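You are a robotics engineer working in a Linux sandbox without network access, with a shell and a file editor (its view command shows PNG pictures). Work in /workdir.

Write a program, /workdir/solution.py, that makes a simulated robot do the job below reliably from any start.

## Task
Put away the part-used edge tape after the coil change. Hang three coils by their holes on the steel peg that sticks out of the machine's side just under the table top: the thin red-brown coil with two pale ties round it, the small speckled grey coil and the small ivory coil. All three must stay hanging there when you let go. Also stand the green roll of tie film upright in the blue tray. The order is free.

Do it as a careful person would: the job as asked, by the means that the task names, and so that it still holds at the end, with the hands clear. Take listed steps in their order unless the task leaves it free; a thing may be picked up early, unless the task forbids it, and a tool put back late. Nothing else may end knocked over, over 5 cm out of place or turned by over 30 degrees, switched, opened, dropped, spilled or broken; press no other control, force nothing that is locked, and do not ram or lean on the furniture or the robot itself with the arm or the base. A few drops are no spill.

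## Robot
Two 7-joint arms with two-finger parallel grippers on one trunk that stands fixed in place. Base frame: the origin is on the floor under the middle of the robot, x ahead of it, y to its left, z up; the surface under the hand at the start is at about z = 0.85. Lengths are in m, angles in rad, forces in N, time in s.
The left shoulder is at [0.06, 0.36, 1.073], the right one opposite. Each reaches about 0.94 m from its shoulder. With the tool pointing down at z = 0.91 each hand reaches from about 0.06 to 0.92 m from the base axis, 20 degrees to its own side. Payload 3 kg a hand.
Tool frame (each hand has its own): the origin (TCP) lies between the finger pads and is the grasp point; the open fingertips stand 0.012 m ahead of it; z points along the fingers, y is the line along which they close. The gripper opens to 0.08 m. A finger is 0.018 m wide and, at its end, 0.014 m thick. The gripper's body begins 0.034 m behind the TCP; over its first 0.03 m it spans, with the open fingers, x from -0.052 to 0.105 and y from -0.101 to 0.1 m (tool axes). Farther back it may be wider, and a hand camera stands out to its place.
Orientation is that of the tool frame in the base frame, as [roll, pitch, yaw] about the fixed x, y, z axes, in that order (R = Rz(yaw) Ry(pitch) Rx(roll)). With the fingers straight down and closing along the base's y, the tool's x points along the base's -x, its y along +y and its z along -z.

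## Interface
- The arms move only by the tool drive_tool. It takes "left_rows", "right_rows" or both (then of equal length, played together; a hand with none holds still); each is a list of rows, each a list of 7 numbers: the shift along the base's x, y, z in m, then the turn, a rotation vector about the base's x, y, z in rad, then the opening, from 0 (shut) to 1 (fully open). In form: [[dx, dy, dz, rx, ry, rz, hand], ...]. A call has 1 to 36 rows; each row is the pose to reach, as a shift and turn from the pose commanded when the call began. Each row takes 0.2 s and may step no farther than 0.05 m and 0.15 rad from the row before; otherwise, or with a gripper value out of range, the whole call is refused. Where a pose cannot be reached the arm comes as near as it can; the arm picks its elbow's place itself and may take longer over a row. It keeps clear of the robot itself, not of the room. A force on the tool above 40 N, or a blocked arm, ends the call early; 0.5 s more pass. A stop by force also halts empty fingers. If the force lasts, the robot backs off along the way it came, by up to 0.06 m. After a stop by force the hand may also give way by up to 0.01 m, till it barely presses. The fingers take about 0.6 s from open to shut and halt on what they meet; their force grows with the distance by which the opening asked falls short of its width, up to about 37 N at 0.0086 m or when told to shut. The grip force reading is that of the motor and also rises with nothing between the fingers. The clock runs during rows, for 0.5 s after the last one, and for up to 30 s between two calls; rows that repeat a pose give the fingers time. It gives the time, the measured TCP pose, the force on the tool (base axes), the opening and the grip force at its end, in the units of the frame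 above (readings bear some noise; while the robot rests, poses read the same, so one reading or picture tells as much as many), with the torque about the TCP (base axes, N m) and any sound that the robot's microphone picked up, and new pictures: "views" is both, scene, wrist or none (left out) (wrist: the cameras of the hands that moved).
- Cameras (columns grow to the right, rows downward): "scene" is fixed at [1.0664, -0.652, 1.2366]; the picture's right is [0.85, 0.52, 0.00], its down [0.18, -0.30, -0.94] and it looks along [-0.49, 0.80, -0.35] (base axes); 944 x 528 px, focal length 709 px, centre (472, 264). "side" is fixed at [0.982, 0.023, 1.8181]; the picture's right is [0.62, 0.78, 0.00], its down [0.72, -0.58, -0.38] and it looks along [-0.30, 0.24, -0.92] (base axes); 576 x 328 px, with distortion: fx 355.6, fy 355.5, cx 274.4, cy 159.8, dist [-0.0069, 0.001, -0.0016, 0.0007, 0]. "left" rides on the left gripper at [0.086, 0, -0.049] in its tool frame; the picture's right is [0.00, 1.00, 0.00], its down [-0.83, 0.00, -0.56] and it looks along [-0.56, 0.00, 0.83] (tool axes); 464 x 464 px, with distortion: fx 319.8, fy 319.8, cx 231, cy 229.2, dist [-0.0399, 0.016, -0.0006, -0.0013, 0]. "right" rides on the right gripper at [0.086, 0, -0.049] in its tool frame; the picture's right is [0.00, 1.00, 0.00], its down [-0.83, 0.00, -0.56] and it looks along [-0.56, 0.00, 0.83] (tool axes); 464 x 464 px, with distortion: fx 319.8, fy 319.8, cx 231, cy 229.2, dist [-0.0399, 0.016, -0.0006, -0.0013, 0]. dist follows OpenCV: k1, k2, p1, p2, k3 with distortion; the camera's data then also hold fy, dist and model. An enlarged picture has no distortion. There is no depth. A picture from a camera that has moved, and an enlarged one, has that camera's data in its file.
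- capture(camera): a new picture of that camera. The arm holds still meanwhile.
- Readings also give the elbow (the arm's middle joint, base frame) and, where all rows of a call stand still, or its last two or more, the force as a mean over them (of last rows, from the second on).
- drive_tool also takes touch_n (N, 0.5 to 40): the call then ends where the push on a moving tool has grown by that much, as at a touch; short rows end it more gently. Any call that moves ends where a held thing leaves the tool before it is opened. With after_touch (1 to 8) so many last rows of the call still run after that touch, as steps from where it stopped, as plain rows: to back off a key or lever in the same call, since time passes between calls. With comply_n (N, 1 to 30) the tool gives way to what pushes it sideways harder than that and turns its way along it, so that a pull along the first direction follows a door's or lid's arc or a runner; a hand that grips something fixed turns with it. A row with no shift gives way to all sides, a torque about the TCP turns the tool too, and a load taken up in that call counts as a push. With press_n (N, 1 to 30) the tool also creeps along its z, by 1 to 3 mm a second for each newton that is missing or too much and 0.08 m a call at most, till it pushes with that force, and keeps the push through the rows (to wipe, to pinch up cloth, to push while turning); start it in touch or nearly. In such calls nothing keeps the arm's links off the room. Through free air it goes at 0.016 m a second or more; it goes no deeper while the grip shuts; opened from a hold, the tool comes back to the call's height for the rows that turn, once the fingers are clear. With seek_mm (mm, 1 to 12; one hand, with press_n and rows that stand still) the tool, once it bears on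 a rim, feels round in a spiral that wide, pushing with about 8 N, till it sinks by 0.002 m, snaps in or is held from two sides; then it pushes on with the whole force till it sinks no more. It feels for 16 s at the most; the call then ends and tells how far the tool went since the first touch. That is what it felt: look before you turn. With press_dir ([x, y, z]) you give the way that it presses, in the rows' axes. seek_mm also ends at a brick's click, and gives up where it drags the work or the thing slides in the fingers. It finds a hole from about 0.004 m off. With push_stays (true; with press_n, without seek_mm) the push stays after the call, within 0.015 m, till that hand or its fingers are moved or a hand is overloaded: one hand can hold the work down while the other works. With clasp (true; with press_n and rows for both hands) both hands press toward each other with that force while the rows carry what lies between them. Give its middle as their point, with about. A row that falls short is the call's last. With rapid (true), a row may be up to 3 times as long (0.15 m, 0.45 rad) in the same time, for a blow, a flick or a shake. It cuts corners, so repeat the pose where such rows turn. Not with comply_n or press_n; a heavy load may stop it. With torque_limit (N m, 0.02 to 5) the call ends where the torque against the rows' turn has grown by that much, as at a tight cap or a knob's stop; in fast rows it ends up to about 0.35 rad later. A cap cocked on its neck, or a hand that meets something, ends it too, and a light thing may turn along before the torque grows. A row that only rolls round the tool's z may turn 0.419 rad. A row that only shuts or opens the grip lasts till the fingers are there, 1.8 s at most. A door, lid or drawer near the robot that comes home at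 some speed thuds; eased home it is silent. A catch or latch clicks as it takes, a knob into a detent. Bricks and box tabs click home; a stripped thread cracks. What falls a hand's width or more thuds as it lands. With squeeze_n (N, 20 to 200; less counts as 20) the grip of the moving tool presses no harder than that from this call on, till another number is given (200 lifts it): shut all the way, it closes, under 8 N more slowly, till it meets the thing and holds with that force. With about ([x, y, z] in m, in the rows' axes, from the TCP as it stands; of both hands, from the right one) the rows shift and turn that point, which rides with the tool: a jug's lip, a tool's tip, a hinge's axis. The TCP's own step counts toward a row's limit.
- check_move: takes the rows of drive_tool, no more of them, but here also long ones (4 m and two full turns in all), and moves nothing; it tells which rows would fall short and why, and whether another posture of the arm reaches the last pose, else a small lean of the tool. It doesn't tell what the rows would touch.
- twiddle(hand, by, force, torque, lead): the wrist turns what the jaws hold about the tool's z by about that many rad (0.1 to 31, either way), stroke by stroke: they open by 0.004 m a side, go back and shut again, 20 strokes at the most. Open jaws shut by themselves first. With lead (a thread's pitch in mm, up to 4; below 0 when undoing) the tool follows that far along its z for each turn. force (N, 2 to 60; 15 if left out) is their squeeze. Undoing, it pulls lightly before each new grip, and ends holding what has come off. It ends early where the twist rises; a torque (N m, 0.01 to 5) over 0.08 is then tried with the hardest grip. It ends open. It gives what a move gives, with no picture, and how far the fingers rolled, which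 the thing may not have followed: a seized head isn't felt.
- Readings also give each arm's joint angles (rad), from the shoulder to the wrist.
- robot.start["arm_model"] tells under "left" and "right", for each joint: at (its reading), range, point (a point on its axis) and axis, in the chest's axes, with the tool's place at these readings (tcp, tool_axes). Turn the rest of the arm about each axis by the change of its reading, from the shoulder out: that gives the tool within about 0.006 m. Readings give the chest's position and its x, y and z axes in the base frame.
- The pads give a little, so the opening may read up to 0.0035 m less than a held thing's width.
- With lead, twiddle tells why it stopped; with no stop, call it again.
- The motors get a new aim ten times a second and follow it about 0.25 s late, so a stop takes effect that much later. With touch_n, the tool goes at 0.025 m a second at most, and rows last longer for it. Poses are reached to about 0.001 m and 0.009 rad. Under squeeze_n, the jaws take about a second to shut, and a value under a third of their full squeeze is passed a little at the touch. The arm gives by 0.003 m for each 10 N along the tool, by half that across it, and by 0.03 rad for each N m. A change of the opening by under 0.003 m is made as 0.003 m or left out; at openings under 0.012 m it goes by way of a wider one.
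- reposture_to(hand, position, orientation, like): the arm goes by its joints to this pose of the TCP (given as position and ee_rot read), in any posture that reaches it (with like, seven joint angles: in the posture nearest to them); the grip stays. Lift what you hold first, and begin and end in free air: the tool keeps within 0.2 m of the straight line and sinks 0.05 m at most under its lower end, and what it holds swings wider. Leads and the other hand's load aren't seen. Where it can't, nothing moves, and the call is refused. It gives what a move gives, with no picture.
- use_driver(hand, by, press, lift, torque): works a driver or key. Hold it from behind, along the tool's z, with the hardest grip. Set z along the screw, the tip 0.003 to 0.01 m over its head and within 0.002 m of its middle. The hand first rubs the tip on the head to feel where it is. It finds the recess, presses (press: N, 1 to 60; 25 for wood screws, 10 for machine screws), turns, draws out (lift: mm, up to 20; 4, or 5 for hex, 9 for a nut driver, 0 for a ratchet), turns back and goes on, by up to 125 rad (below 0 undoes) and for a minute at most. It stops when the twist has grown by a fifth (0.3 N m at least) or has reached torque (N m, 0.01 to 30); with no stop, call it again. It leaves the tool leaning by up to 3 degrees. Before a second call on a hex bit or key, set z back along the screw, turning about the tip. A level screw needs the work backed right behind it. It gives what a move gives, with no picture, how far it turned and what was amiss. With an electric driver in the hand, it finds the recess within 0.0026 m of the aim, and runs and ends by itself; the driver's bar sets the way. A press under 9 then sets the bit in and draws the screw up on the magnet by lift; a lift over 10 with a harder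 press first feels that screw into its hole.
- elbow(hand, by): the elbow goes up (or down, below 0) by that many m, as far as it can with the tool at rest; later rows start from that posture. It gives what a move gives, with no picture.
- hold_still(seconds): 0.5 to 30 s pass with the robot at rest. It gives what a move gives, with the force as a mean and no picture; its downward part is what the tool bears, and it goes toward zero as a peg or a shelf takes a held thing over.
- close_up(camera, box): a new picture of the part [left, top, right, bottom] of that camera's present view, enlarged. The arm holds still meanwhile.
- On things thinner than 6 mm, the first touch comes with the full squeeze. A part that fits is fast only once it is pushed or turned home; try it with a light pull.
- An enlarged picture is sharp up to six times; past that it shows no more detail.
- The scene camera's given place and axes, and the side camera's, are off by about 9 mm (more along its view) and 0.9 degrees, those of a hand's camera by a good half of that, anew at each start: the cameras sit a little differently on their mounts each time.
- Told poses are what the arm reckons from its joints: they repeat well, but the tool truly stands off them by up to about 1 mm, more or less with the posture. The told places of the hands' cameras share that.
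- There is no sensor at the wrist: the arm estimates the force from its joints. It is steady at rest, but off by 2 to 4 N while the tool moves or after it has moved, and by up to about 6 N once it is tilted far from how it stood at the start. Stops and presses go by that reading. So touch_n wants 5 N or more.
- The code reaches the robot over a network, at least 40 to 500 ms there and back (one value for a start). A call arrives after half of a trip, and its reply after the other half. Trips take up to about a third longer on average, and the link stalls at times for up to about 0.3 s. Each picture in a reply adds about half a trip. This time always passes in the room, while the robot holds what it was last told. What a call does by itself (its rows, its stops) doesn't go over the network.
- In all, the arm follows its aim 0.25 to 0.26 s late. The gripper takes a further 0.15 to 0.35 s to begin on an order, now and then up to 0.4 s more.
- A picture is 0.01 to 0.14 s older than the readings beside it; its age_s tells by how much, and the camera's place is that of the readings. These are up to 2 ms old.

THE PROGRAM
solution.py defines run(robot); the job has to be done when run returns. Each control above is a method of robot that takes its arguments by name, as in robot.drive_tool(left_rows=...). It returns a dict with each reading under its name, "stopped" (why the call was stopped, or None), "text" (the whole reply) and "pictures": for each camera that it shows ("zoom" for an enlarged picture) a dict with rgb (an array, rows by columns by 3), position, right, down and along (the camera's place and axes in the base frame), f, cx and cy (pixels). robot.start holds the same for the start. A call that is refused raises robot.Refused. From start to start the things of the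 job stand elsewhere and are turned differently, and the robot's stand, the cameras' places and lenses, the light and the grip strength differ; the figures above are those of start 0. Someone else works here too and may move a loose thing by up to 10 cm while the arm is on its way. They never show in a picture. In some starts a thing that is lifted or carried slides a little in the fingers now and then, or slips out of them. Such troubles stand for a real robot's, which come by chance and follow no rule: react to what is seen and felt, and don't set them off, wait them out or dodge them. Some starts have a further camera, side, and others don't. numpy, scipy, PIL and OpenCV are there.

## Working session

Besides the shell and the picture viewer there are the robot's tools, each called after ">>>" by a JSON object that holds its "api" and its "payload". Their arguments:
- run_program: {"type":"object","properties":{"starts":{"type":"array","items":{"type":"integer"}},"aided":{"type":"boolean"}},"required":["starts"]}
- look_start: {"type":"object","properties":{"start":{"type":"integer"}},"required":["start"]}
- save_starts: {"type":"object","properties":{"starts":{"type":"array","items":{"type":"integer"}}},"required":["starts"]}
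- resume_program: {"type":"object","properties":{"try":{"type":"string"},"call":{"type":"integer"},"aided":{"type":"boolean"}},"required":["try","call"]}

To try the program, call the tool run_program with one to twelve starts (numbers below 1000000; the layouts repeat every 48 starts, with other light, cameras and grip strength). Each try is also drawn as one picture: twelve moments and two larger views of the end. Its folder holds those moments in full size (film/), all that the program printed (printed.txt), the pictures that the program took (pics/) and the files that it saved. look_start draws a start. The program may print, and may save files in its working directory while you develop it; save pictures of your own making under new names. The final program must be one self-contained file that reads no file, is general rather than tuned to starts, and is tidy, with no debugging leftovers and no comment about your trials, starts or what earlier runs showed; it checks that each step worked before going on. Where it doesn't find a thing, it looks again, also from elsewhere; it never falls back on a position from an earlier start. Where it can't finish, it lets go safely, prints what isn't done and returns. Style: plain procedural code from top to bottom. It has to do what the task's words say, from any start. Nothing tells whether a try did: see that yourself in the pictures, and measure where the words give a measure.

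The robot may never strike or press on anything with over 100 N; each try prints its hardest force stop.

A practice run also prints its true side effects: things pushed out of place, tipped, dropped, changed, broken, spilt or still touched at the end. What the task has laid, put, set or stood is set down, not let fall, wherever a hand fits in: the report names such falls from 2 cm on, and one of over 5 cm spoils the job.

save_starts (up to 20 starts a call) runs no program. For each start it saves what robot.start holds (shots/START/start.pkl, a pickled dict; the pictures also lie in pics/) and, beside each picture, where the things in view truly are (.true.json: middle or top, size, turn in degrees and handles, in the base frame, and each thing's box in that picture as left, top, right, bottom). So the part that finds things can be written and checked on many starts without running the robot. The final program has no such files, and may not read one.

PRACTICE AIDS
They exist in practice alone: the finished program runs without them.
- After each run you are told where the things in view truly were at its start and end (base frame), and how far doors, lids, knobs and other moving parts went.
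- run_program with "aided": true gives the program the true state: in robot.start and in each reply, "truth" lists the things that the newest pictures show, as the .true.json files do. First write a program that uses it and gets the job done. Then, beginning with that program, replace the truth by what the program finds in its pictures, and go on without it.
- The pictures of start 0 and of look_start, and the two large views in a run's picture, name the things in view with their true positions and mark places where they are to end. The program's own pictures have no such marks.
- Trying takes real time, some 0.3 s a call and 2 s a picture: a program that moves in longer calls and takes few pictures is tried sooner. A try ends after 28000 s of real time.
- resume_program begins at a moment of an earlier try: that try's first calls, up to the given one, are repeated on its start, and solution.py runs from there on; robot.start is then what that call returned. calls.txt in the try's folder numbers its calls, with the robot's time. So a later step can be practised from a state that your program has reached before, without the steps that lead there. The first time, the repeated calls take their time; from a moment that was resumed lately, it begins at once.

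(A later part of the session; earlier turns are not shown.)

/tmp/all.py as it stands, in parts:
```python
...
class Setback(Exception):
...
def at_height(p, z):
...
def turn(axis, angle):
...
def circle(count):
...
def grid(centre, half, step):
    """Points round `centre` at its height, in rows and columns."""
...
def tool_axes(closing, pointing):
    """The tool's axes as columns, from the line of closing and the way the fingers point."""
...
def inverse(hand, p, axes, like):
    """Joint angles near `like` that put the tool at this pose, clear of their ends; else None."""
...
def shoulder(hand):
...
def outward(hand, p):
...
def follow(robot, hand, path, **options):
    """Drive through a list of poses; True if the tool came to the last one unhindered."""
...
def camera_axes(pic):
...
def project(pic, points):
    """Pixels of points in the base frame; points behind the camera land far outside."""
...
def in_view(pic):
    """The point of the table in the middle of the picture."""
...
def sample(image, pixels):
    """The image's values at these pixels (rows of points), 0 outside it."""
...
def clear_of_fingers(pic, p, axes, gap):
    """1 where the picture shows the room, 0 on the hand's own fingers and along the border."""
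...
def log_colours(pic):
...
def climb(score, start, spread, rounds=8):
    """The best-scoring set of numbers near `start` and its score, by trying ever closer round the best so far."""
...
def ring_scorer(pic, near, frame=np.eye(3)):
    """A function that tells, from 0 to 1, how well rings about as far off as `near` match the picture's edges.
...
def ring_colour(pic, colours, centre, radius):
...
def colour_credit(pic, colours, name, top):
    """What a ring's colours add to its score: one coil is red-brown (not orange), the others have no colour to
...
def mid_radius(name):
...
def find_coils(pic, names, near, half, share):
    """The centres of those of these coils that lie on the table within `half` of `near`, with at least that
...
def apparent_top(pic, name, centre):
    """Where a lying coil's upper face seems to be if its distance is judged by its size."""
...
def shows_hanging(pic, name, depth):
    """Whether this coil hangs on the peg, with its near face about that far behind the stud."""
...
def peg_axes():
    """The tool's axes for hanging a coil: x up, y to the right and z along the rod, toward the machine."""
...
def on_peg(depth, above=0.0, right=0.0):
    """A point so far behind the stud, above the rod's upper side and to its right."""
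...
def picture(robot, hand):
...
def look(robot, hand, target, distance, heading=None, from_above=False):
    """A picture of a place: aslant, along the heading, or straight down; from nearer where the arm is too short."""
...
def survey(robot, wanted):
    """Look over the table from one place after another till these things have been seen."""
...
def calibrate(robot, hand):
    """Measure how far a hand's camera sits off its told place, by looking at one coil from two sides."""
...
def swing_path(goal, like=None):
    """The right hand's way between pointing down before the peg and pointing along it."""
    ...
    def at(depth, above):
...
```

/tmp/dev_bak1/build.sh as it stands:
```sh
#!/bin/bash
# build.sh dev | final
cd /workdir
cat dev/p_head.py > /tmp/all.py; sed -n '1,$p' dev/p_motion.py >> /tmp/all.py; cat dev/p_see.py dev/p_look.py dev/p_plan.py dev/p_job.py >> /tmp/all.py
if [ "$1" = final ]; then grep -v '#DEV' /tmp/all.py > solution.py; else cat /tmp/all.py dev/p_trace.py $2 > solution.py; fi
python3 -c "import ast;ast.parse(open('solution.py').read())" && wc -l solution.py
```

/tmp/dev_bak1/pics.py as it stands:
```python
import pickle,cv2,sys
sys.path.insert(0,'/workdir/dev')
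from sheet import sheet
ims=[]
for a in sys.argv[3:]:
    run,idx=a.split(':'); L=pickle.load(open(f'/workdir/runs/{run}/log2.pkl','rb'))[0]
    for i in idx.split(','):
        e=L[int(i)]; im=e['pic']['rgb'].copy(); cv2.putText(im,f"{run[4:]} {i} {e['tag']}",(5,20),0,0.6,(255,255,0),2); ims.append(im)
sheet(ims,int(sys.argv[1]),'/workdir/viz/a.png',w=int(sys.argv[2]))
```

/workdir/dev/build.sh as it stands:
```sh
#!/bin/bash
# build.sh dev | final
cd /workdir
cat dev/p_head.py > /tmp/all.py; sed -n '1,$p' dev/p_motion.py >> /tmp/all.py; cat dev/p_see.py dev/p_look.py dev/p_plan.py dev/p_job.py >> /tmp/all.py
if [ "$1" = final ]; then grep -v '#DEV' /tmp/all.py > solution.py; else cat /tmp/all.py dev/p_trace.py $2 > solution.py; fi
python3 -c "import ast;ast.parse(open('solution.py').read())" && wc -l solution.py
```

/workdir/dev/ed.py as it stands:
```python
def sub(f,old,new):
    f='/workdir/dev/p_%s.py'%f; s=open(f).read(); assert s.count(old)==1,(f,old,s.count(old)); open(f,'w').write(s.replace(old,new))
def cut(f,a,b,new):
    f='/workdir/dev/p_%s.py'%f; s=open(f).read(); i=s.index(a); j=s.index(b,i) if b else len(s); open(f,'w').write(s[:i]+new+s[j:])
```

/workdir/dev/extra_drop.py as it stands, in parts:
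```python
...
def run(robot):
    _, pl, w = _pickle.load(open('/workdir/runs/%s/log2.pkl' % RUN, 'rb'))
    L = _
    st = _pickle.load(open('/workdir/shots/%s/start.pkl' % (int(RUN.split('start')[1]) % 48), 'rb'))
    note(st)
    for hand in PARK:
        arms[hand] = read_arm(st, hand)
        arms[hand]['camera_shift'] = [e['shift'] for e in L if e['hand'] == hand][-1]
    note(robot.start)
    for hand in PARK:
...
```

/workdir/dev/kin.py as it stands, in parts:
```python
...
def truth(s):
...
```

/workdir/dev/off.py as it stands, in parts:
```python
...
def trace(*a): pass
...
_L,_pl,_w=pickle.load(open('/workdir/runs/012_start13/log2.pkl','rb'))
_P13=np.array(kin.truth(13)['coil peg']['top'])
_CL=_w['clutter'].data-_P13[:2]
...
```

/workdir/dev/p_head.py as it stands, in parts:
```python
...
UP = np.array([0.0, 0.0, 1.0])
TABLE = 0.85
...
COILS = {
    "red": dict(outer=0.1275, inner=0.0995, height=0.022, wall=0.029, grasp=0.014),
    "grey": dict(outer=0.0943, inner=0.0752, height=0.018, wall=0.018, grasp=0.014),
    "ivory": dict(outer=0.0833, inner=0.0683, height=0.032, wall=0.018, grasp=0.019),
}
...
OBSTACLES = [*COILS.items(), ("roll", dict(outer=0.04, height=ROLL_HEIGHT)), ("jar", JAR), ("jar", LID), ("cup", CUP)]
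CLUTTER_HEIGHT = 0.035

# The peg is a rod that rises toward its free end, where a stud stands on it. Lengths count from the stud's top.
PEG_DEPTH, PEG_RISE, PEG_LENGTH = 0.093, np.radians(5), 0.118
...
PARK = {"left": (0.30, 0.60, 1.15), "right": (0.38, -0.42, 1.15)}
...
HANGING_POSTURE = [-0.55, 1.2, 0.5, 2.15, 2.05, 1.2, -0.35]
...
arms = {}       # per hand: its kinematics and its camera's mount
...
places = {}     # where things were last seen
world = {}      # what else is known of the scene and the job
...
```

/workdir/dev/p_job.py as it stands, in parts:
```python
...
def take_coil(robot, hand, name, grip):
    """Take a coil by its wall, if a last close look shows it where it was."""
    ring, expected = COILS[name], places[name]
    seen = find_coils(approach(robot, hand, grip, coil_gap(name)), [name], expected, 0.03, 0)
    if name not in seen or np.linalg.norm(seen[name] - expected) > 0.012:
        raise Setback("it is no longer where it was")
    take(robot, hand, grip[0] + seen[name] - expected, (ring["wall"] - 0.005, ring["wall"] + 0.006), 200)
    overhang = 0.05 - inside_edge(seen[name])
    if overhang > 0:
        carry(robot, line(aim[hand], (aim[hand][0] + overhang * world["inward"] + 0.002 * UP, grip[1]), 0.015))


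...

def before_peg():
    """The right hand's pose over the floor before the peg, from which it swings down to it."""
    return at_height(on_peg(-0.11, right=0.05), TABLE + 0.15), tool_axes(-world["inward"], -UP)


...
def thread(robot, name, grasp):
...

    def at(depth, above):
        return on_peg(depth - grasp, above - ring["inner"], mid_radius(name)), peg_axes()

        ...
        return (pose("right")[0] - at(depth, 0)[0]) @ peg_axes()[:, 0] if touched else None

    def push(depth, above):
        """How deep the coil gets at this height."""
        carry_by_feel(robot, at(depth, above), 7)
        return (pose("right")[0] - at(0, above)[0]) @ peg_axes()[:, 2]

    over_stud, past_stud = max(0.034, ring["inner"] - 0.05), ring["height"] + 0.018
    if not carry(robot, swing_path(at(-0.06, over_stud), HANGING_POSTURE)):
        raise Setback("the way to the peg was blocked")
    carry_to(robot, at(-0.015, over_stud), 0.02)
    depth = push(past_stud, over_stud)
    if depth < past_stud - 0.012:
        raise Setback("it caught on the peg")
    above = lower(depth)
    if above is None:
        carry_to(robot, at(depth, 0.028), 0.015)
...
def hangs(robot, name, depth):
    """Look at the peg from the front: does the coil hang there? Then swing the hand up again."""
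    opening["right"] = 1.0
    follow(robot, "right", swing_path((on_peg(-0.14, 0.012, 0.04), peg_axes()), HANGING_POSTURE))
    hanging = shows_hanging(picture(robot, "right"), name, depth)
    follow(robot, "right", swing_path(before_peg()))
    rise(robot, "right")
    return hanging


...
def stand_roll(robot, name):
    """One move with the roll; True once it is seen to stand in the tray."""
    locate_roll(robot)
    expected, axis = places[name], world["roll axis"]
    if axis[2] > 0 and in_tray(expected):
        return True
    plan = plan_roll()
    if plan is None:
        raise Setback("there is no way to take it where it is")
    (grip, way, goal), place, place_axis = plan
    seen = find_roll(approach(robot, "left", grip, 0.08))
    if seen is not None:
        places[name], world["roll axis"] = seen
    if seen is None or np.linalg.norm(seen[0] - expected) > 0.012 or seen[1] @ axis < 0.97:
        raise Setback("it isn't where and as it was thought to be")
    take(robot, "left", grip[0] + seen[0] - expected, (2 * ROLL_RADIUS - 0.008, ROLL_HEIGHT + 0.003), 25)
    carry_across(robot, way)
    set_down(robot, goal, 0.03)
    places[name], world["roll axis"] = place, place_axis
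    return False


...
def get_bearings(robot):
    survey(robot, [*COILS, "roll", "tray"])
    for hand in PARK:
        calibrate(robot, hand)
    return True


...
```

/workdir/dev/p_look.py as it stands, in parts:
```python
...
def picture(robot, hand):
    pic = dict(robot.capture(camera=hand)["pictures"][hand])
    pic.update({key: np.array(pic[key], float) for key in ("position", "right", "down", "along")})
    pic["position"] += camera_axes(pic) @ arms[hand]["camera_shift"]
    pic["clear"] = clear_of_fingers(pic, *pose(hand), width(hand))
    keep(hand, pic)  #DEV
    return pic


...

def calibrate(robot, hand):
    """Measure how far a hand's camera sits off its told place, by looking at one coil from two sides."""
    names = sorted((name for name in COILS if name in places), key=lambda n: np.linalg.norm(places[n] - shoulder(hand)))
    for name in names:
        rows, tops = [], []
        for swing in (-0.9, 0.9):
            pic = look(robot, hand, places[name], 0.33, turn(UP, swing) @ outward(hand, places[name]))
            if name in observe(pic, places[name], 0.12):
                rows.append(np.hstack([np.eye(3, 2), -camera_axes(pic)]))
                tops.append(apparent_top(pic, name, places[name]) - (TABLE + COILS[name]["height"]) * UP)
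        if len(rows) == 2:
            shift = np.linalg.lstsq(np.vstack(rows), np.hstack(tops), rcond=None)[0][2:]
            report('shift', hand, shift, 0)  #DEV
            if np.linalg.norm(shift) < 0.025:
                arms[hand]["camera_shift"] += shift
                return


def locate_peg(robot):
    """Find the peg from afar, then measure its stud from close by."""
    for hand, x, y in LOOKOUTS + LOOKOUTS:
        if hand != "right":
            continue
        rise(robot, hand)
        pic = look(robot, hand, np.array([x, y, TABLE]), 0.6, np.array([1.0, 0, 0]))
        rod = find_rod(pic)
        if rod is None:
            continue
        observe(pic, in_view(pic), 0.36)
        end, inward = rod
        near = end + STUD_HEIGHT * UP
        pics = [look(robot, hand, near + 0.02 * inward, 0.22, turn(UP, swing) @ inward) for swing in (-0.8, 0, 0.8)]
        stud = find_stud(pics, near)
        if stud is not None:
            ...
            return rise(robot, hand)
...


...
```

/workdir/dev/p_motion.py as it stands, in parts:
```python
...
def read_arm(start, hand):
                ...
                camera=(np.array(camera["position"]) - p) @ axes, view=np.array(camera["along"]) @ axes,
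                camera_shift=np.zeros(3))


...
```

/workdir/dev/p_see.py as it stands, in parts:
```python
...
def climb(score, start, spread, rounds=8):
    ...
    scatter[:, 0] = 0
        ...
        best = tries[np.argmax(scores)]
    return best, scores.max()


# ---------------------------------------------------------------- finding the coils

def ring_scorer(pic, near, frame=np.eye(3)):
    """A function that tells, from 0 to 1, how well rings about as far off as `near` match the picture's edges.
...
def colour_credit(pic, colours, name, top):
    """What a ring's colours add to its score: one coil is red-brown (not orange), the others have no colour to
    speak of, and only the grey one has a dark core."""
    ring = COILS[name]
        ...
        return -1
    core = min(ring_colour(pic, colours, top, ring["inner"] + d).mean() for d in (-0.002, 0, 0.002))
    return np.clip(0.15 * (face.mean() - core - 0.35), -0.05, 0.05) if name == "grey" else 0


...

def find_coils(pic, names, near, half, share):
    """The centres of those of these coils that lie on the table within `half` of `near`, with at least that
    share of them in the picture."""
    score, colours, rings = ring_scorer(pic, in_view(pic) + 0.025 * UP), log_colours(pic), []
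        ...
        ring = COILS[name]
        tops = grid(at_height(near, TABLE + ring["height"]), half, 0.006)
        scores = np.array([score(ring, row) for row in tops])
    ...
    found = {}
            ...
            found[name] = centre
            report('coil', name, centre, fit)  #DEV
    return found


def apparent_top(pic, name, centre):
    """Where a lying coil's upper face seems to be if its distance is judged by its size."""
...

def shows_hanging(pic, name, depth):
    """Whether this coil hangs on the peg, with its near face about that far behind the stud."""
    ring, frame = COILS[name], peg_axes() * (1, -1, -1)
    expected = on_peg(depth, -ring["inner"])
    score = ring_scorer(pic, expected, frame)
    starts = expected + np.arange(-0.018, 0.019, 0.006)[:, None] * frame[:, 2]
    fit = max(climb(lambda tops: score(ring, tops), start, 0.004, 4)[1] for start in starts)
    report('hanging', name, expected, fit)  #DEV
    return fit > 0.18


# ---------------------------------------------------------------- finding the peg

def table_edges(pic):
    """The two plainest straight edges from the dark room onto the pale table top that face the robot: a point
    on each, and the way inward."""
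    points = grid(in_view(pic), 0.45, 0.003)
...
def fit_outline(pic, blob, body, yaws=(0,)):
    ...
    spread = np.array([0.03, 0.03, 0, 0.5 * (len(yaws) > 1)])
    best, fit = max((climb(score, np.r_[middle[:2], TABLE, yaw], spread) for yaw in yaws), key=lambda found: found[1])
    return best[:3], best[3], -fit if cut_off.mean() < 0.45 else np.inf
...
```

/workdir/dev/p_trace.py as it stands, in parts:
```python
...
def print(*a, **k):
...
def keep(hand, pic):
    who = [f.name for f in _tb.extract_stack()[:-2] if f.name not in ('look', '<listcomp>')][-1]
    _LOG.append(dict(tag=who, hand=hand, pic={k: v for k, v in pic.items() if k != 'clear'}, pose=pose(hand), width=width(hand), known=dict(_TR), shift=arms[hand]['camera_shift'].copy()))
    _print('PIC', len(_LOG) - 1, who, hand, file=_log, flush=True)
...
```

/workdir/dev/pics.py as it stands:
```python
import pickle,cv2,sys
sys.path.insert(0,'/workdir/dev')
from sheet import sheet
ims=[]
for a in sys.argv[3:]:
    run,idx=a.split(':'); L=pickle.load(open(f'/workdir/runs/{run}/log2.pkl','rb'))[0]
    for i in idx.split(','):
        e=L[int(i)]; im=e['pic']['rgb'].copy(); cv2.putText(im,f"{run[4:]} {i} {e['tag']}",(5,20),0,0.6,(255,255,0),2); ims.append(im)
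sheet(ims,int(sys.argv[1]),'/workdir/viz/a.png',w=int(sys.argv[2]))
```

```bash
cd /workdir && cp -r dev /tmp/dev_bak_022 && cat > /tmp/e1.py <<'E'
exec(open('/workdir/dev/ed.py').read())
sub('head','''                camera_shift=np.zeros(3))''','''                camera_error=np.zeros(6))''') if 'camera_shift' in open('/workdir/dev/p_head.py').read() else sub('motion','''                camera_shift=np.zeros(3))''','''                camera_error=np.zeros(6))''')
sub('look','''    pic["position"] += camera_axes(pic) @ arms[hand]["camera_shift"]
''','''    axes, (shift, tilt) = camera_axes(pic), arms[hand]["camera_error"].reshape(2, 3)
    pic["position"] += axes @ shift
    pic["right"], pic["down"], pic["along"] = (axes @ Rotation.from_rotvec(tilt).as_matrix()).T
''')
cut('look','def calibrate','def locate_peg','''def calibrate(robot, hand):
    """Measure how far a hand's camera sits off its told place and axes, by looking at one coil from two sides,
    from near and from far. The unknowns are the coil's x and y, the camera's shift and its tilt."""
    names = sorted((name for name in COILS if name in places), key=lambda n: np.linalg.norm(places[n] - shoulder(hand)))
    for name in names:
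        rows, sides = [np.diag([0, 0, 0.2, 0.2, 0.2, 0.1, 0.1, 0.1])], [np.zeros(8)]
        for swing, distance in ((-0.9, 0.5), (-0.9, 0.27), (0.9, 0.27), (0.9, 0.5)):
            pic = look(robot, hand, places[name], distance, turn(UP, swing) @ outward(hand, places[name]))
            seen = find_coils(pic, [name], places[name], 0.06, 0.4)
            if not seen:
                break
            top, axes = apparent_top(pic, name, seen[name]), camera_axes(pic)
            trust = (axes * (1, 1, 0.1 / distance)).T
            rows.append(trust @ np.hstack([np.eye(3, 2), -axes, np.cross(top - pic["position"], axes.T).T]))
            sides.append(trust @ (top - (TABLE + COILS[name]["height"]) * UP))
        else:
            unknowns, misfit = np.linalg.lstsq(np.vstack(rows), np.hstack(sides), rcond=None)[:2]
            report('shift', hand, np.r_[unknowns[2:], np.sqrt(misfit)] * 1000, 0)  #DEV
            if np.sqrt(misfit[0]) < 0.01:
                arms[hand]["camera_error"] += unknowns[2:]
                return


''')
sub('trace',"shift=arms[hand]['camera_shift'].copy()","shift=arms[hand]['camera_error'].copy()")
sub('job','''    survey(robot, [*COILS, "roll", "tray"])
    for hand in PARK:
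        calibrate(robot, hand)
    return True''','''    survey(robot, THINGS)
    for hand in PARK:
        calibrate(robot, hand)
    survey(robot, THINGS)
    return True''')
sub('head','''CLUTTER_HEIGHT = 0.035
''','''CLUTTER_HEIGHT = 0.035
THINGS = [*COILS, "roll", "tray"]
''')
sub('see','''    speak of, and only the grey one has a dark core."""''','''    speak of, the ivory one is paler than the table, and only the grey one has a dark core."""''')
sub('see','''    core = min(ring_colour(pic, colours, top, ring["inner"] + d).mean() for d in (-0.002, 0, 0.002))
    return np.clip(0.15 * (face.mean() - core - 0.35), -0.05, 0.05) if name == "grey" else 0''','''    core = min(ring_colour(pic, colours, top, ring["inner"] + d).mean() for d in (-0.002, 0, 0.002))
    return dict(red=0, ivory=np.clip(0.4 * (tint.mean() - 0.15), -0.08, 0),
                grey=np.clip(0.15 * (face.mean() - core - 0.35), -0.05, 0.05))[name]''')
sub('see','''    share of them in the picture."""''','''    share of them in the picture. The search is wider than that, so that no coil nearby is taken for another."""''')
sub('see','''ring["height"]), half, 0.006)''','''ring["height"]), half + 0.03, 0.006)''')
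sub('see','''            report('coil', name, centre, fit)  #DEV
    return found''','''            report('coil', name, centre, fit)  #DEV
    return {name: centre for name, centre in found.items() if np.abs(centre - near)[:2].max() < half}''')
cut('see','def shows_hanging','# ---------------------------------------------------------------- finding the peg','''def shows_hanging(pic, name, depth):
    """Whether this coil hangs on the peg, square or askew, with its near face about that far behind the stud."""
    ring = COILS[name]
    expected = on_peg(depth, -ring["inner"])
    for yaw in (0, 0.12, -0.12, 0.24, -0.24):
        frame = turn(UP, yaw) @ peg_axes() * (1, -1, -1)
        score = ring_scorer(pic, expected, frame)
        starts = expected + np.arange(-0.024, 0.025, 0.006)[:, None] * frame[:, 2]
        fit = max(climb(lambda tops: score(ring, tops), start, 0.004, 4)[1] for start in starts)
        report('hanging', name, expected, fit)  #DEV
        if fit > 0.18:
            return True
    return False


''')
sub('job','''def before_peg():
    """The right hand's pose over the floor before the peg, from which it swings down to it."""
    return at_height(on_peg(-0.11, right=0.05), TABLE + 0.15), tool_axes(-world["inward"], -UP)
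''','''def aside():
    """How much farther right the hand has to keep before a peg that is close to the robot's own base."""
    return 1.4 * max(0.0, 0.45 - places["stud"][0])


def before_peg():
    """The right hand's pose over the floor before the peg, from which it swings down to it."""
    return at_height(on_peg(-0.11, right=0.05 + aside()), TABLE + 0.15), tool_axes(-world["inward"], -UP)
''')
sub('job','''    def at(depth, above):
        return on_peg(depth - grasp, above - ring["inner"], mid_radius(name)), peg_axes()''','''    def at(depth, above, right=0.0):
        return on_peg(depth - grasp, above - ring["inner"], mid_radius(name) + right), peg_axes()''')
sub('job','swing_path(at(-0.06, over_stud), HANGING_POSTURE)','swing_path(at(-0.06, over_stud, aside()), HANGING_POSTURE)')
sub('job','''    follow(robot, "right", swing_path((on_peg(-0.14, 0.012, 0.04), peg_axes()), HANGING_POSTURE))
''','''    viewpoint = on_peg(-0.14, 0.012, 0.04 + aside()), turn(UP, 3.5 * aside()) @ peg_axes()
    follow(robot, "right", swing_path(viewpoint, HANGING_POSTURE))
''')
sub('job','''    if name not in seen or np.linalg.norm(seen[name] - expected) > 0.012:''','''    if name not in seen or np.linalg.norm(seen[name] - expected) > 0.02:''')
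sub('job','''np.linalg.norm(seen[0] - expected) > 0.012 or''','''np.linalg.norm(seen[0] - expected) > 0.02 or''')
E
python3 /tmp/e1.py && cat > /tmp/t17.py <<'E'
exec(open('/workdir/dev/off.py').read())
def report(*a): print('   ',a[0],a[1],np.round(a[2],3),round(a[3],2))
def load(run,i):
    L,pl,w=pickle.load(open('/workdir/runs/%s/log2.pkl'%run,'rb')); e=L[i]
    pic=e['pic']; pic['clear']=clear_of_fingers(pic,*e['pose'],e['width']); places.update(pl); world.update(w); return pic
for i in (15,25): print(i,shows_hanging(load('022_start76',i),'red',.066))
print('negatives')
print(shows_hanging(load('022_start76',12),'red',.066),shows_hanging(load('022_start76',12),'ivory',.056),shows_hanging(load('022_start76',15),'ivory',.03),shows_hanging(load('022_start59',17),'ivory',.03),shows_hanging(load('022_start59',14),'ivory',.056))
for i,n in ((4,(.699,.115,.85)),(21,(.815,.299,.85)),(23,(.815,.299,.85))):
    print(i,find_coils(load('022_start53',i),list(COILS),np.array(n),.165 if i>4 else .12,.5))
z=kin.truth(0)['coil peg']['top'][2]; world['inward']=U
for uv in [(.32,-.3),(.27,-.35),(.17,-.45),(.32,-.35),(.22,-.45)]:
    places['stud']=uv[0]*U+uv[1]*V+z*UP-.061*U+.017*UP
    v=on_peg(-0.14, 0.012, 0.04 + aside()), turn(UP, 3.5 * aside()) @ peg_axes()
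    q=inverse('right',*v,HANGING_POSTURE); print(uv,round(aside(),3),None if q is None else q.round(2),(v[0]-.21*v[1][:,2]).round(2))
E
python3 /tmp/t17.py
```

```text
    hanging red [0.434 0.008 0.658] 0.17
    hanging red [0.434 0.008 0.658] 0.26
15 True
    hanging red [0.434 0.008 0.658] 0.11
    hanging red [0.434 0.008 0.658] 0.21
25 True
negatives
    hanging red [0.434 0.008 0.658] 0.04
    hanging red [0.434 0.008 0.658] 0.03
    hanging red [0.434 0.008 0.658] 0.04
    hanging red [0.434 0.008 0.658] 0.03
    hanging red [0.434 0.008 0.658] 0.06
    hanging ivory [0.428 0.003 0.69 ] 0.31
    hanging ivory [ 0.41  -0.015  0.692] 0.17
    hanging ivory [ 0.41  -0.015  0.692] 0.14
    hanging ivory [ 0.41  -0.015  0.692] 0.17
    hanging ivory [ 0.41  -0.015  0.692] 0.12
    hanging ivory [ 0.41  -0.015  0.692] 0.13
    hanging ivory [ 0.552 -0.227  0.69 ] 0.15
    hanging ivory [ 0.552 -0.227  0.69 ] 0.11
    hanging ivory [ 0.552 -0.227  0.69 ] 0.16
    hanging ivory [ 0.552 -0.227  0.69 ] 0.13
    hanging ivory [ 0.552 -0.227  0.69 ] 0.12
    hanging ivory [ 0.57  -0.209  0.688] 0.25
False True False False True
    coil grey [0.719 0.1   0.85 ] 0.23
4 {'grey': array([0.719, 0.1  , 0.85 ])}
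    coil ivory [0.7   0.124 0.85 ] 0.3
21 {}
    coil ivory [0.8  0.29 0.85] 0.3
23 {'ivory': array([0.8 , 0.29, 0.85])}
(0.32, -0.3) 0.077 [-0.76  0.73  0.48  2.74  1.81  1.22 -0.32] [ 0.28 -0.39  0.8 ]
(0.27, -0.35) 0.077 [-0.84  0.67  0.35  2.71  1.59  1.27 -0.21] [ 0.28 -0.46  0.8 ]
(0.17, -0.45) 0.077 [-0.96  0.64  0.13  2.54  1.23  1.4  -0.01] [ 0.28 -0.6   0.8 ]
(0.32, -0.35) 0.027 [-0.81  0.77  0.5   2.79  1.97  1.27 -0.45] [ 0.25 -0.37  0.8 ]
(0.22, -0.45) 0.027 [-0.96  0.64  0.25  2.71  1.55  1.33 -0.2 ] [ 0.25 -0.51  0.8 ]
```

```bash
cd /workdir && python3 dev/pics.py 3 460 022_start53:4,21,23 && cat > /tmp/t18.py <<'E'
exec(open('/workdir/dev/off.py').read())
import glob
out=[]
for d in sorted(glob.glob('/workdir/runs/016*')+glob.glob('/workdir/runs/02[1-9]*')):
    try: L,pl,w=pickle.load(open(d+'/log2.pkl','rb'))
    except Exception as ex: continue
    lines=open(d+'/trace.txt').read().split('PIC ')[1:]
    places.update(pl); world.update(w)
    for i,e in enumerate(L):
        if e['tag']!='hangs': continue
        l=[l for l in lines[i].split('\n') if l.startswith('SEE hanging')][0].split(); name=l[2]; exp=np.array(l[3:6],float)
        if name=='red': continue
        pic=e['pic']; pic['clear']=clear_of_fingers(pic,*e['pose'],e['width'])
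        depth=(exp-on_peg(0))@peg_axes()[:,2]
        for hyp,dp in ((name,depth),)+((('ivory',depth-.039),) if name=='grey' else (('grey',depth-.025),)):
            ring=COILS[hyp]; expected=on_peg(dp,-ring['inner']); frame=peg_axes()*(1,-1,-1)
            score = ring_scorer(pic, expected, frame)
            starts = expected + np.arange(-0.024, 0.025, 0.006)[:, None] * frame[:, 2]
            top,fit = max((climb(lambda tops: score(ring, tops), start, 0.004, 4) for start in starts),key=lambda f:f[1])
            b=log_colours(pic).mean(2); low=circle(32)[10:23]@frame.T
            face=np.median(sample(b,project(pic,top+mid_radius(hyp)*low)[None])); wall=np.median(sample(b,project(pic,top+ring['inner']*low-.008*frame[:,2])[None]))
            out.append((name,hyp,round(fit,2),round(face-wall,2)))
for k in sorted({o[:2] for o in out}):
    a=np.array([o[2:] for o in out if o[:2]==k]); print(k,len(a),np.percentile(a,[0,10,50,90,100],axis=0).T.round(2).tolist())
    if k[0]!=k[1]: print('    over .18:',a[a[:,0]>.18][:,1])
E
python3 /tmp/t18.py
```

```text
('grey', 'grey') 36 [[0.01, 0.29, 0.33, 0.35, 0.38], [-0.01, 0.64, 0.75, 0.82, 0.96]]
('grey', 'ivory') 36 [[0.0, 0.24, 0.27, 0.3, 0.31], [-0.02, 0.59, 0.7, 0.81, 0.93]]
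    over .18: [0.81 0.72 0.83 0.76 0.7  0.73 0.58 0.7  0.6  0.73 0.67 0.78 0.66 0.85 0.7  0.58 0.73 0.51 0.79 0.78 0.81 0.7  0.75 0.69 0.77 0.67 0.68 0.63 0.65 0.7  0.67 0.71 0.8  0.74 0.93]
('ivory', 'grey') 35 [[0.12, 0.14, 0.18, 0.21, 0.22], [-0.83, -0.81, -0.75, -0.66, 0.01]]
    over .18: [-0.79 -0.8  -0.71 -0.83 -0.67 -0.79 -0.68 -0.78 -0.79 -0.76 -0.74 -0.73 -0.78 -0.67]
('ivory', 'ivory') 35 [[0.21, 0.25, 0.27, 0.3, 0.32], [-0.14, -0.09, 0.0, 0.07, 0.15]]
```

View /workdir/viz/a.png

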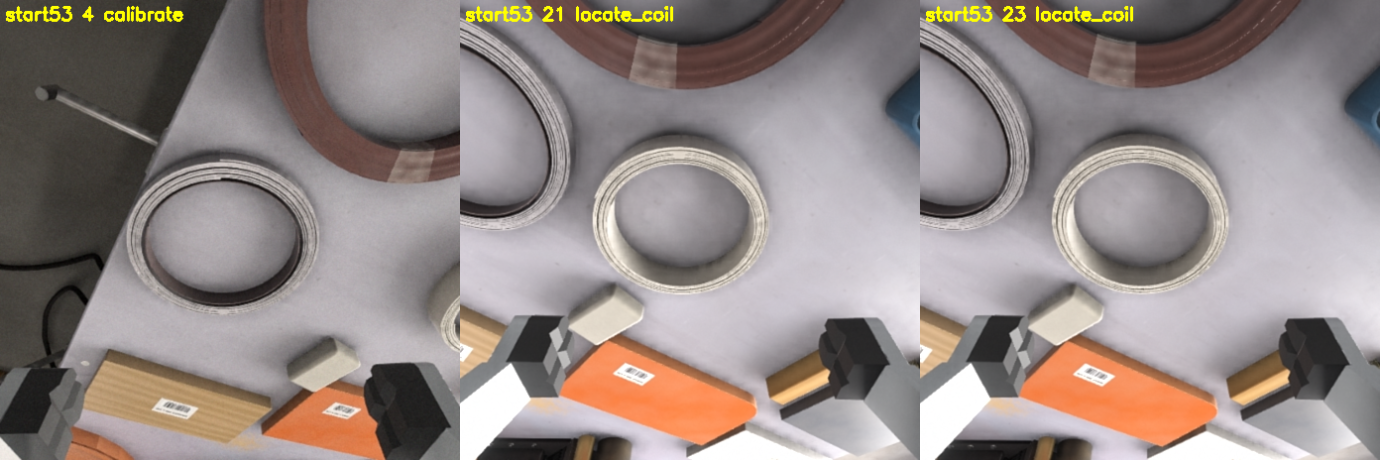

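```bash
cd /workdir && cat > /tmp/e2.py <<'E'
exec(open('/workdir/dev/ed.py').read())
cut('see','def find_coils','def apparent_top','''def share_shown(pic, name, centre):
    return sample(pic["clear"], project(pic, centre + mid_radius(name) * circle(64))[None]).mean()


def find_coils(pic, names, near, half, share):
    """The centres of those of these coils that lie on the table within `half` of `near`, with at least that
    share of them in the picture. The search is wider than that, so that no coil is taken for another."""
    score, colours, rings = ring_scorer(pic, in_view(pic) + 0.025 * UP), log_colours(pic), []
    for name in names:
        ring = COILS[name]
        tops = grid(at_height(near, TABLE + ring["height"]), half + 0.06, 0.006)
        scores = np.array([score(ring, row) for row in tops])
        peaks = scores == ndimage.maximum_filter(scores, 7)
        for start in tops[peaks][np.argsort(-scores[peaks])[:5]]:
            top, fit = climb(lambda tries: score(ring, tries), start, np.array([0.006, 0.006, 0]), 4)
            if share_shown(pic, name, top) >= 0.6 * share:
                rings.append((fit + colour_credit(pic, colours, name, top), name, top))
    found = {}
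    for fit, name, top in sorted(rings, key=lambda ring: -ring[0]):
        if fit > 0.16 and name not in found and all(np.linalg.norm(top - other) > 0.07 for other in found.values()):
            found[name] = top
            report('coil', name, top, fit)  #DEV
    return {name: at_height(top, TABLE) for name, top in found.items()
            if np.abs(top - near)[:2].max() < half and share_shown(pic, name, top) >= share}


''')
cut('see','def shows_hanging','# ---------------------------------------------------------------- finding the peg','''def shows_hanging(pic, name, depth):
    """Whether this coil hangs on the peg, square or askew, with its near face about that far behind the stud.
    Only the grey coil is darker inside than on its face."""
    ring, brightness = COILS[name], log_colours(pic).mean(2)
    expected = on_peg(depth, -ring["inner"])
    for yaw in (0, 0.12, -0.12, 0.24, -0.24):
        frame = turn(UP, yaw) @ peg_axes() * (1, -1, -1)
        score = ring_scorer(pic, expected, frame)
        starts = expected + np.arange(-0.024, 0.025, 0.006)[:, None] * frame[:, 2]
        top, fit = max((climb(lambda tops: score(ring, tops), start, 0.004, 4) for start in starts), key=by_score)
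        lower_half = circle(32)[10:23] @ frame.T
        arcs = top + np.array([mid_radius(name) * lower_half, ring["inner"] * lower_half - 0.008 * frame[:, 2]])
        face, inside = np.median(sample(brightness, project(pic, arcs)), 1)
        report('hanging', name, np.r_[top], fit)  #DEV
        if fit > 0.18 and (face - inside > 0.33) == (name == "grey"):
            return True
    return False


''')
sub('see','''    return best, scores.max()
''','''    return best, scores.max()


def by_score(found):
    return found[1]
''')
sub('see','''for yaw in yaws), key=lambda found: found[1])''','''for yaw in yaws), key=by_score)''')
E
python3 /tmp/e2.py && python3 /tmp/t17.py | grep -v hanging && cat > /tmp/t19.py <<'E'
exec(open('/workdir/dev/off.py').read())
import glob
n=0
for d in sorted(glob.glob('/workdir/runs/012*')+glob.glob('/workdir/runs/016*')+glob.glob('/workdir/runs/02[12]*')):
    try: L,pl,w=pickle.load(open(d+'/log2.pkl','rb'))
    except Exception as ex: continue
    lines=open(d+'/trace.txt').read().split('PIC ')[1:]
    places.update(pl); world.update(w)
    for i,e in enumerate(L):
        if e['tag']!='hangs': continue
        l=[l for l in lines[i].split('\n') if l.startswith('SEE hanging')][0].split(); name=l[2]; exp=np.array(l[3:6],float)
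        pic=e['pic']; pic['clear']=clear_of_fingers(pic,*e['pose'],e['width'])
        depth=(exp-on_peg(0))@peg_axes()[:,2]; n+=1
        if not shows_hanging(pic,name,depth): print(d,i,name,'NO',l[6])
print(n)
E
python3 /tmp/t19.py
```

```text
15 True
25 True
negatives
False False False False True
    coil grey [0.719 0.1   0.868] 0.23
4 {'grey': array([0.719, 0.1  , 0.85 ])}
    coil grey [0.702 0.11  0.868] 0.43
    coil ivory [0.801 0.289 0.882] 0.29
21 {'ivory': array([0.801, 0.289, 0.85 ])}
    coil grey [0.702 0.111 0.868] 0.43
    coil ivory [0.8   0.29  0.882] 0.3
23 {'ivory': array([0.8 , 0.29, 0.85])}
(0.32, -0.3) 0.077 [-0.76  0.73  0.48  2.74  1.81  1.22 -0.32] [ 0.28 -0.39  0.8 ]
(0.27, -0.35) 0.077 [-0.84  0.67  0.35  2.71  1.59  1.27 -0.21] [ 0.28 -0.46  0.8 ]
(0.17, -0.45) 0.077 [-0.96  0.64  0.13  2.54  1.23  1.4  -0.01] [ 0.28 -0.6   0.8 ]
(0.32, -0.35) 0.027 [-0.81  0.77  0.5   2.79  1.97  1.27 -0.45] [ 0.25 -0.37  0.8 ]
(0.22, -0.45) 0.027 [-0.96  0.64  0.25  2.71  1.55  1.33 -0.2 ] [ 0.25 -0.51  0.8 ]
/workdir/runs/022_start53 46 grey NO 0.01
136
```

```bash
cd /workdir && (python3 /tmp/t12.py 0 > /tmp/o0.txt 2>&1 & python3 /tmp/t12.py 1 > /tmp/o1.txt 2>&1; wait); cat /tmp/o0.txt /tmp/o1.txt
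```

```text
346 46 0 [-12.2 -12.4  -1. ] [18.8  8.3  1. ]
305 47 0 [-15.1 -10.9  -1. ] [19.6  8.   1. ]
```

```bash
cd /workdir && cat > /tmp/t20.py <<'E'
exec(open('/workdir/dev/off.py').read())
import glob
src=open('/workdir/dev/p_see.py').read()
i=src.index('def shows_hanging'); j=src.index('# -----',i)
exec(src[i:j].replace("report('hanging', name, np.r_[top], fit)","LOG.append((yaw,round(fit,2),round(face-inside,2),((top-expected)@frame).round(3)))"))
n=0
for d in sorted(glob.glob('/workdir/runs/016*')+glob.glob('/workdir/runs/02[12]*')):
    try: L,pl,w=pickle.load(open(d+'/log2.pkl','rb'))
    except Exception as ex: continue
    lines=open(d+'/trace.txt').read().split('PIC ')[1:]
    places.update(pl); world.update(w); hung=[]
    for i,e in enumerate(L):
        if e['tag']!='hangs': continue
        l=[l for l in lines[i].split('\n') if l.startswith('SEE hanging')][0].split(); name=l[2]; exp=np.array(l[3:6],float)
        pic=e['pic']; pic['clear']=clear_of_fingers(pic,*e['pose'],e['width']); hung.append(name)
        depth=(exp-on_peg(0))@peg_axes()[:,2]
        for other in COILS:
            if other in hung: continue
            LOG=[]; n+=1
            if shows_hanging(pic,other,depth-.007-COILS[other]['height']): print(d[-11:],i,hung,other,LOG[-1])
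print(n)
E
python3 /tmp/t20.py | sed 's/np.float..//g'
```

```text
016_start55 16 ['grey'] ivory (0.12, (0.24), (0.25), array([ 0.007, -0.001, -0.031]))
016_start57 14 ['grey'] ivory (-0.24, (0.2), (0.25), array([ 0.008,  0.007, -0.027]))
016_start63 12 ['grey'] ivory (-0.12, (0.23), (0.26), array([ 0.008,  0.   , -0.027]))
021_start71 12 ['grey'] ivory (0.12, (0.24), (0.07), array([ 0.007, -0.001, -0.03 ]))
021_start73 22 ['red', 'grey'] ivory (0.12, (0.21), (-0.06), array([ 0.009, -0.003, -0.032]))
022_start48 12 ['grey'] ivory (0.12, (0.23), (0.16), array([ 0.006, -0.004, -0.03 ]))
022_start59 14 ['grey'] ivory (0.24, (0.2), (0.31), array([ 0.008, -0.006, -0.026]))
022_start62 14 ['grey'] ivory (0.12, (0.22), (0.15), array([ 0.009, -0.003, -0.032]))
022_start67 12 ['grey'] ivory (0.12, (0.24), (0.18), array([ 0.005, -0.003, -0.03 ]))
022_start69 16 ['grey'] ivory (0.12, (0.21), (0.09), array([ 0.008, -0.003, -0.032]))
108
```

```bash
cd /workdir && cat > /tmp/e3.py <<'E'
exec(open('/workdir/dev/ed.py').read())
cut('see','def shows_hanging','# ---------------------------------------------------------------- finding the peg','''def shows_hanging(pic, name, depth):
    """Whether this coil hangs on the peg, square or askew, with its near face about that far behind the stud.
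    Only the grey coil is darker inside than on its face."""
    ring, fits = COILS[name], []
    expected = on_peg(depth, -ring["inner"])
    for yaw in np.linspace(-0.24, 0.24, 5):
        frame = turn(UP, yaw) @ peg_axes() * (1, -1, -1)
        score = ring_scorer(pic, expected, frame)
        for start in expected + np.linspace(-0.018, 0.018, 7)[:, None] * frame[:, 2]:
            fits.append((*climb(lambda tops: score(ring, tops), start, 0.004, 4), frame))
    top, fit, frame = max(fits, key=by_score)
    lower_half = circle(32)[10:23] @ frame.T
    arcs = top + np.array([mid_radius(name) * lower_half, ring["inner"] * lower_half - 0.008 * frame[:, 2]])
    face, inside = np.median(sample(log_colours(pic).mean(2), project(pic, arcs)), 1)
    report('hanging', name, np.r_[top], fit)  #DEV
    return fit > 0.18 and (face - inside > 0.33) == (name == "grey")


''')
E
python3 /tmp/e3.py; sed -i 's/(yaw,round(fit,2)/(round(fit,2)/' /tmp/t20.py; (python3 /tmp/t20.py | sed 's/np.float..//g' > /tmp/o0.txt & time python3 /tmp/t19.py; wait); cat /tmp/o0.txt; dev/build.sh dev
```

```text
/workdir/runs/022_start53 46 grey NO 0.01
136
108
1409 solution.py
real	1m48.171s
user	3m11.541s
sys	0m2.396s
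```

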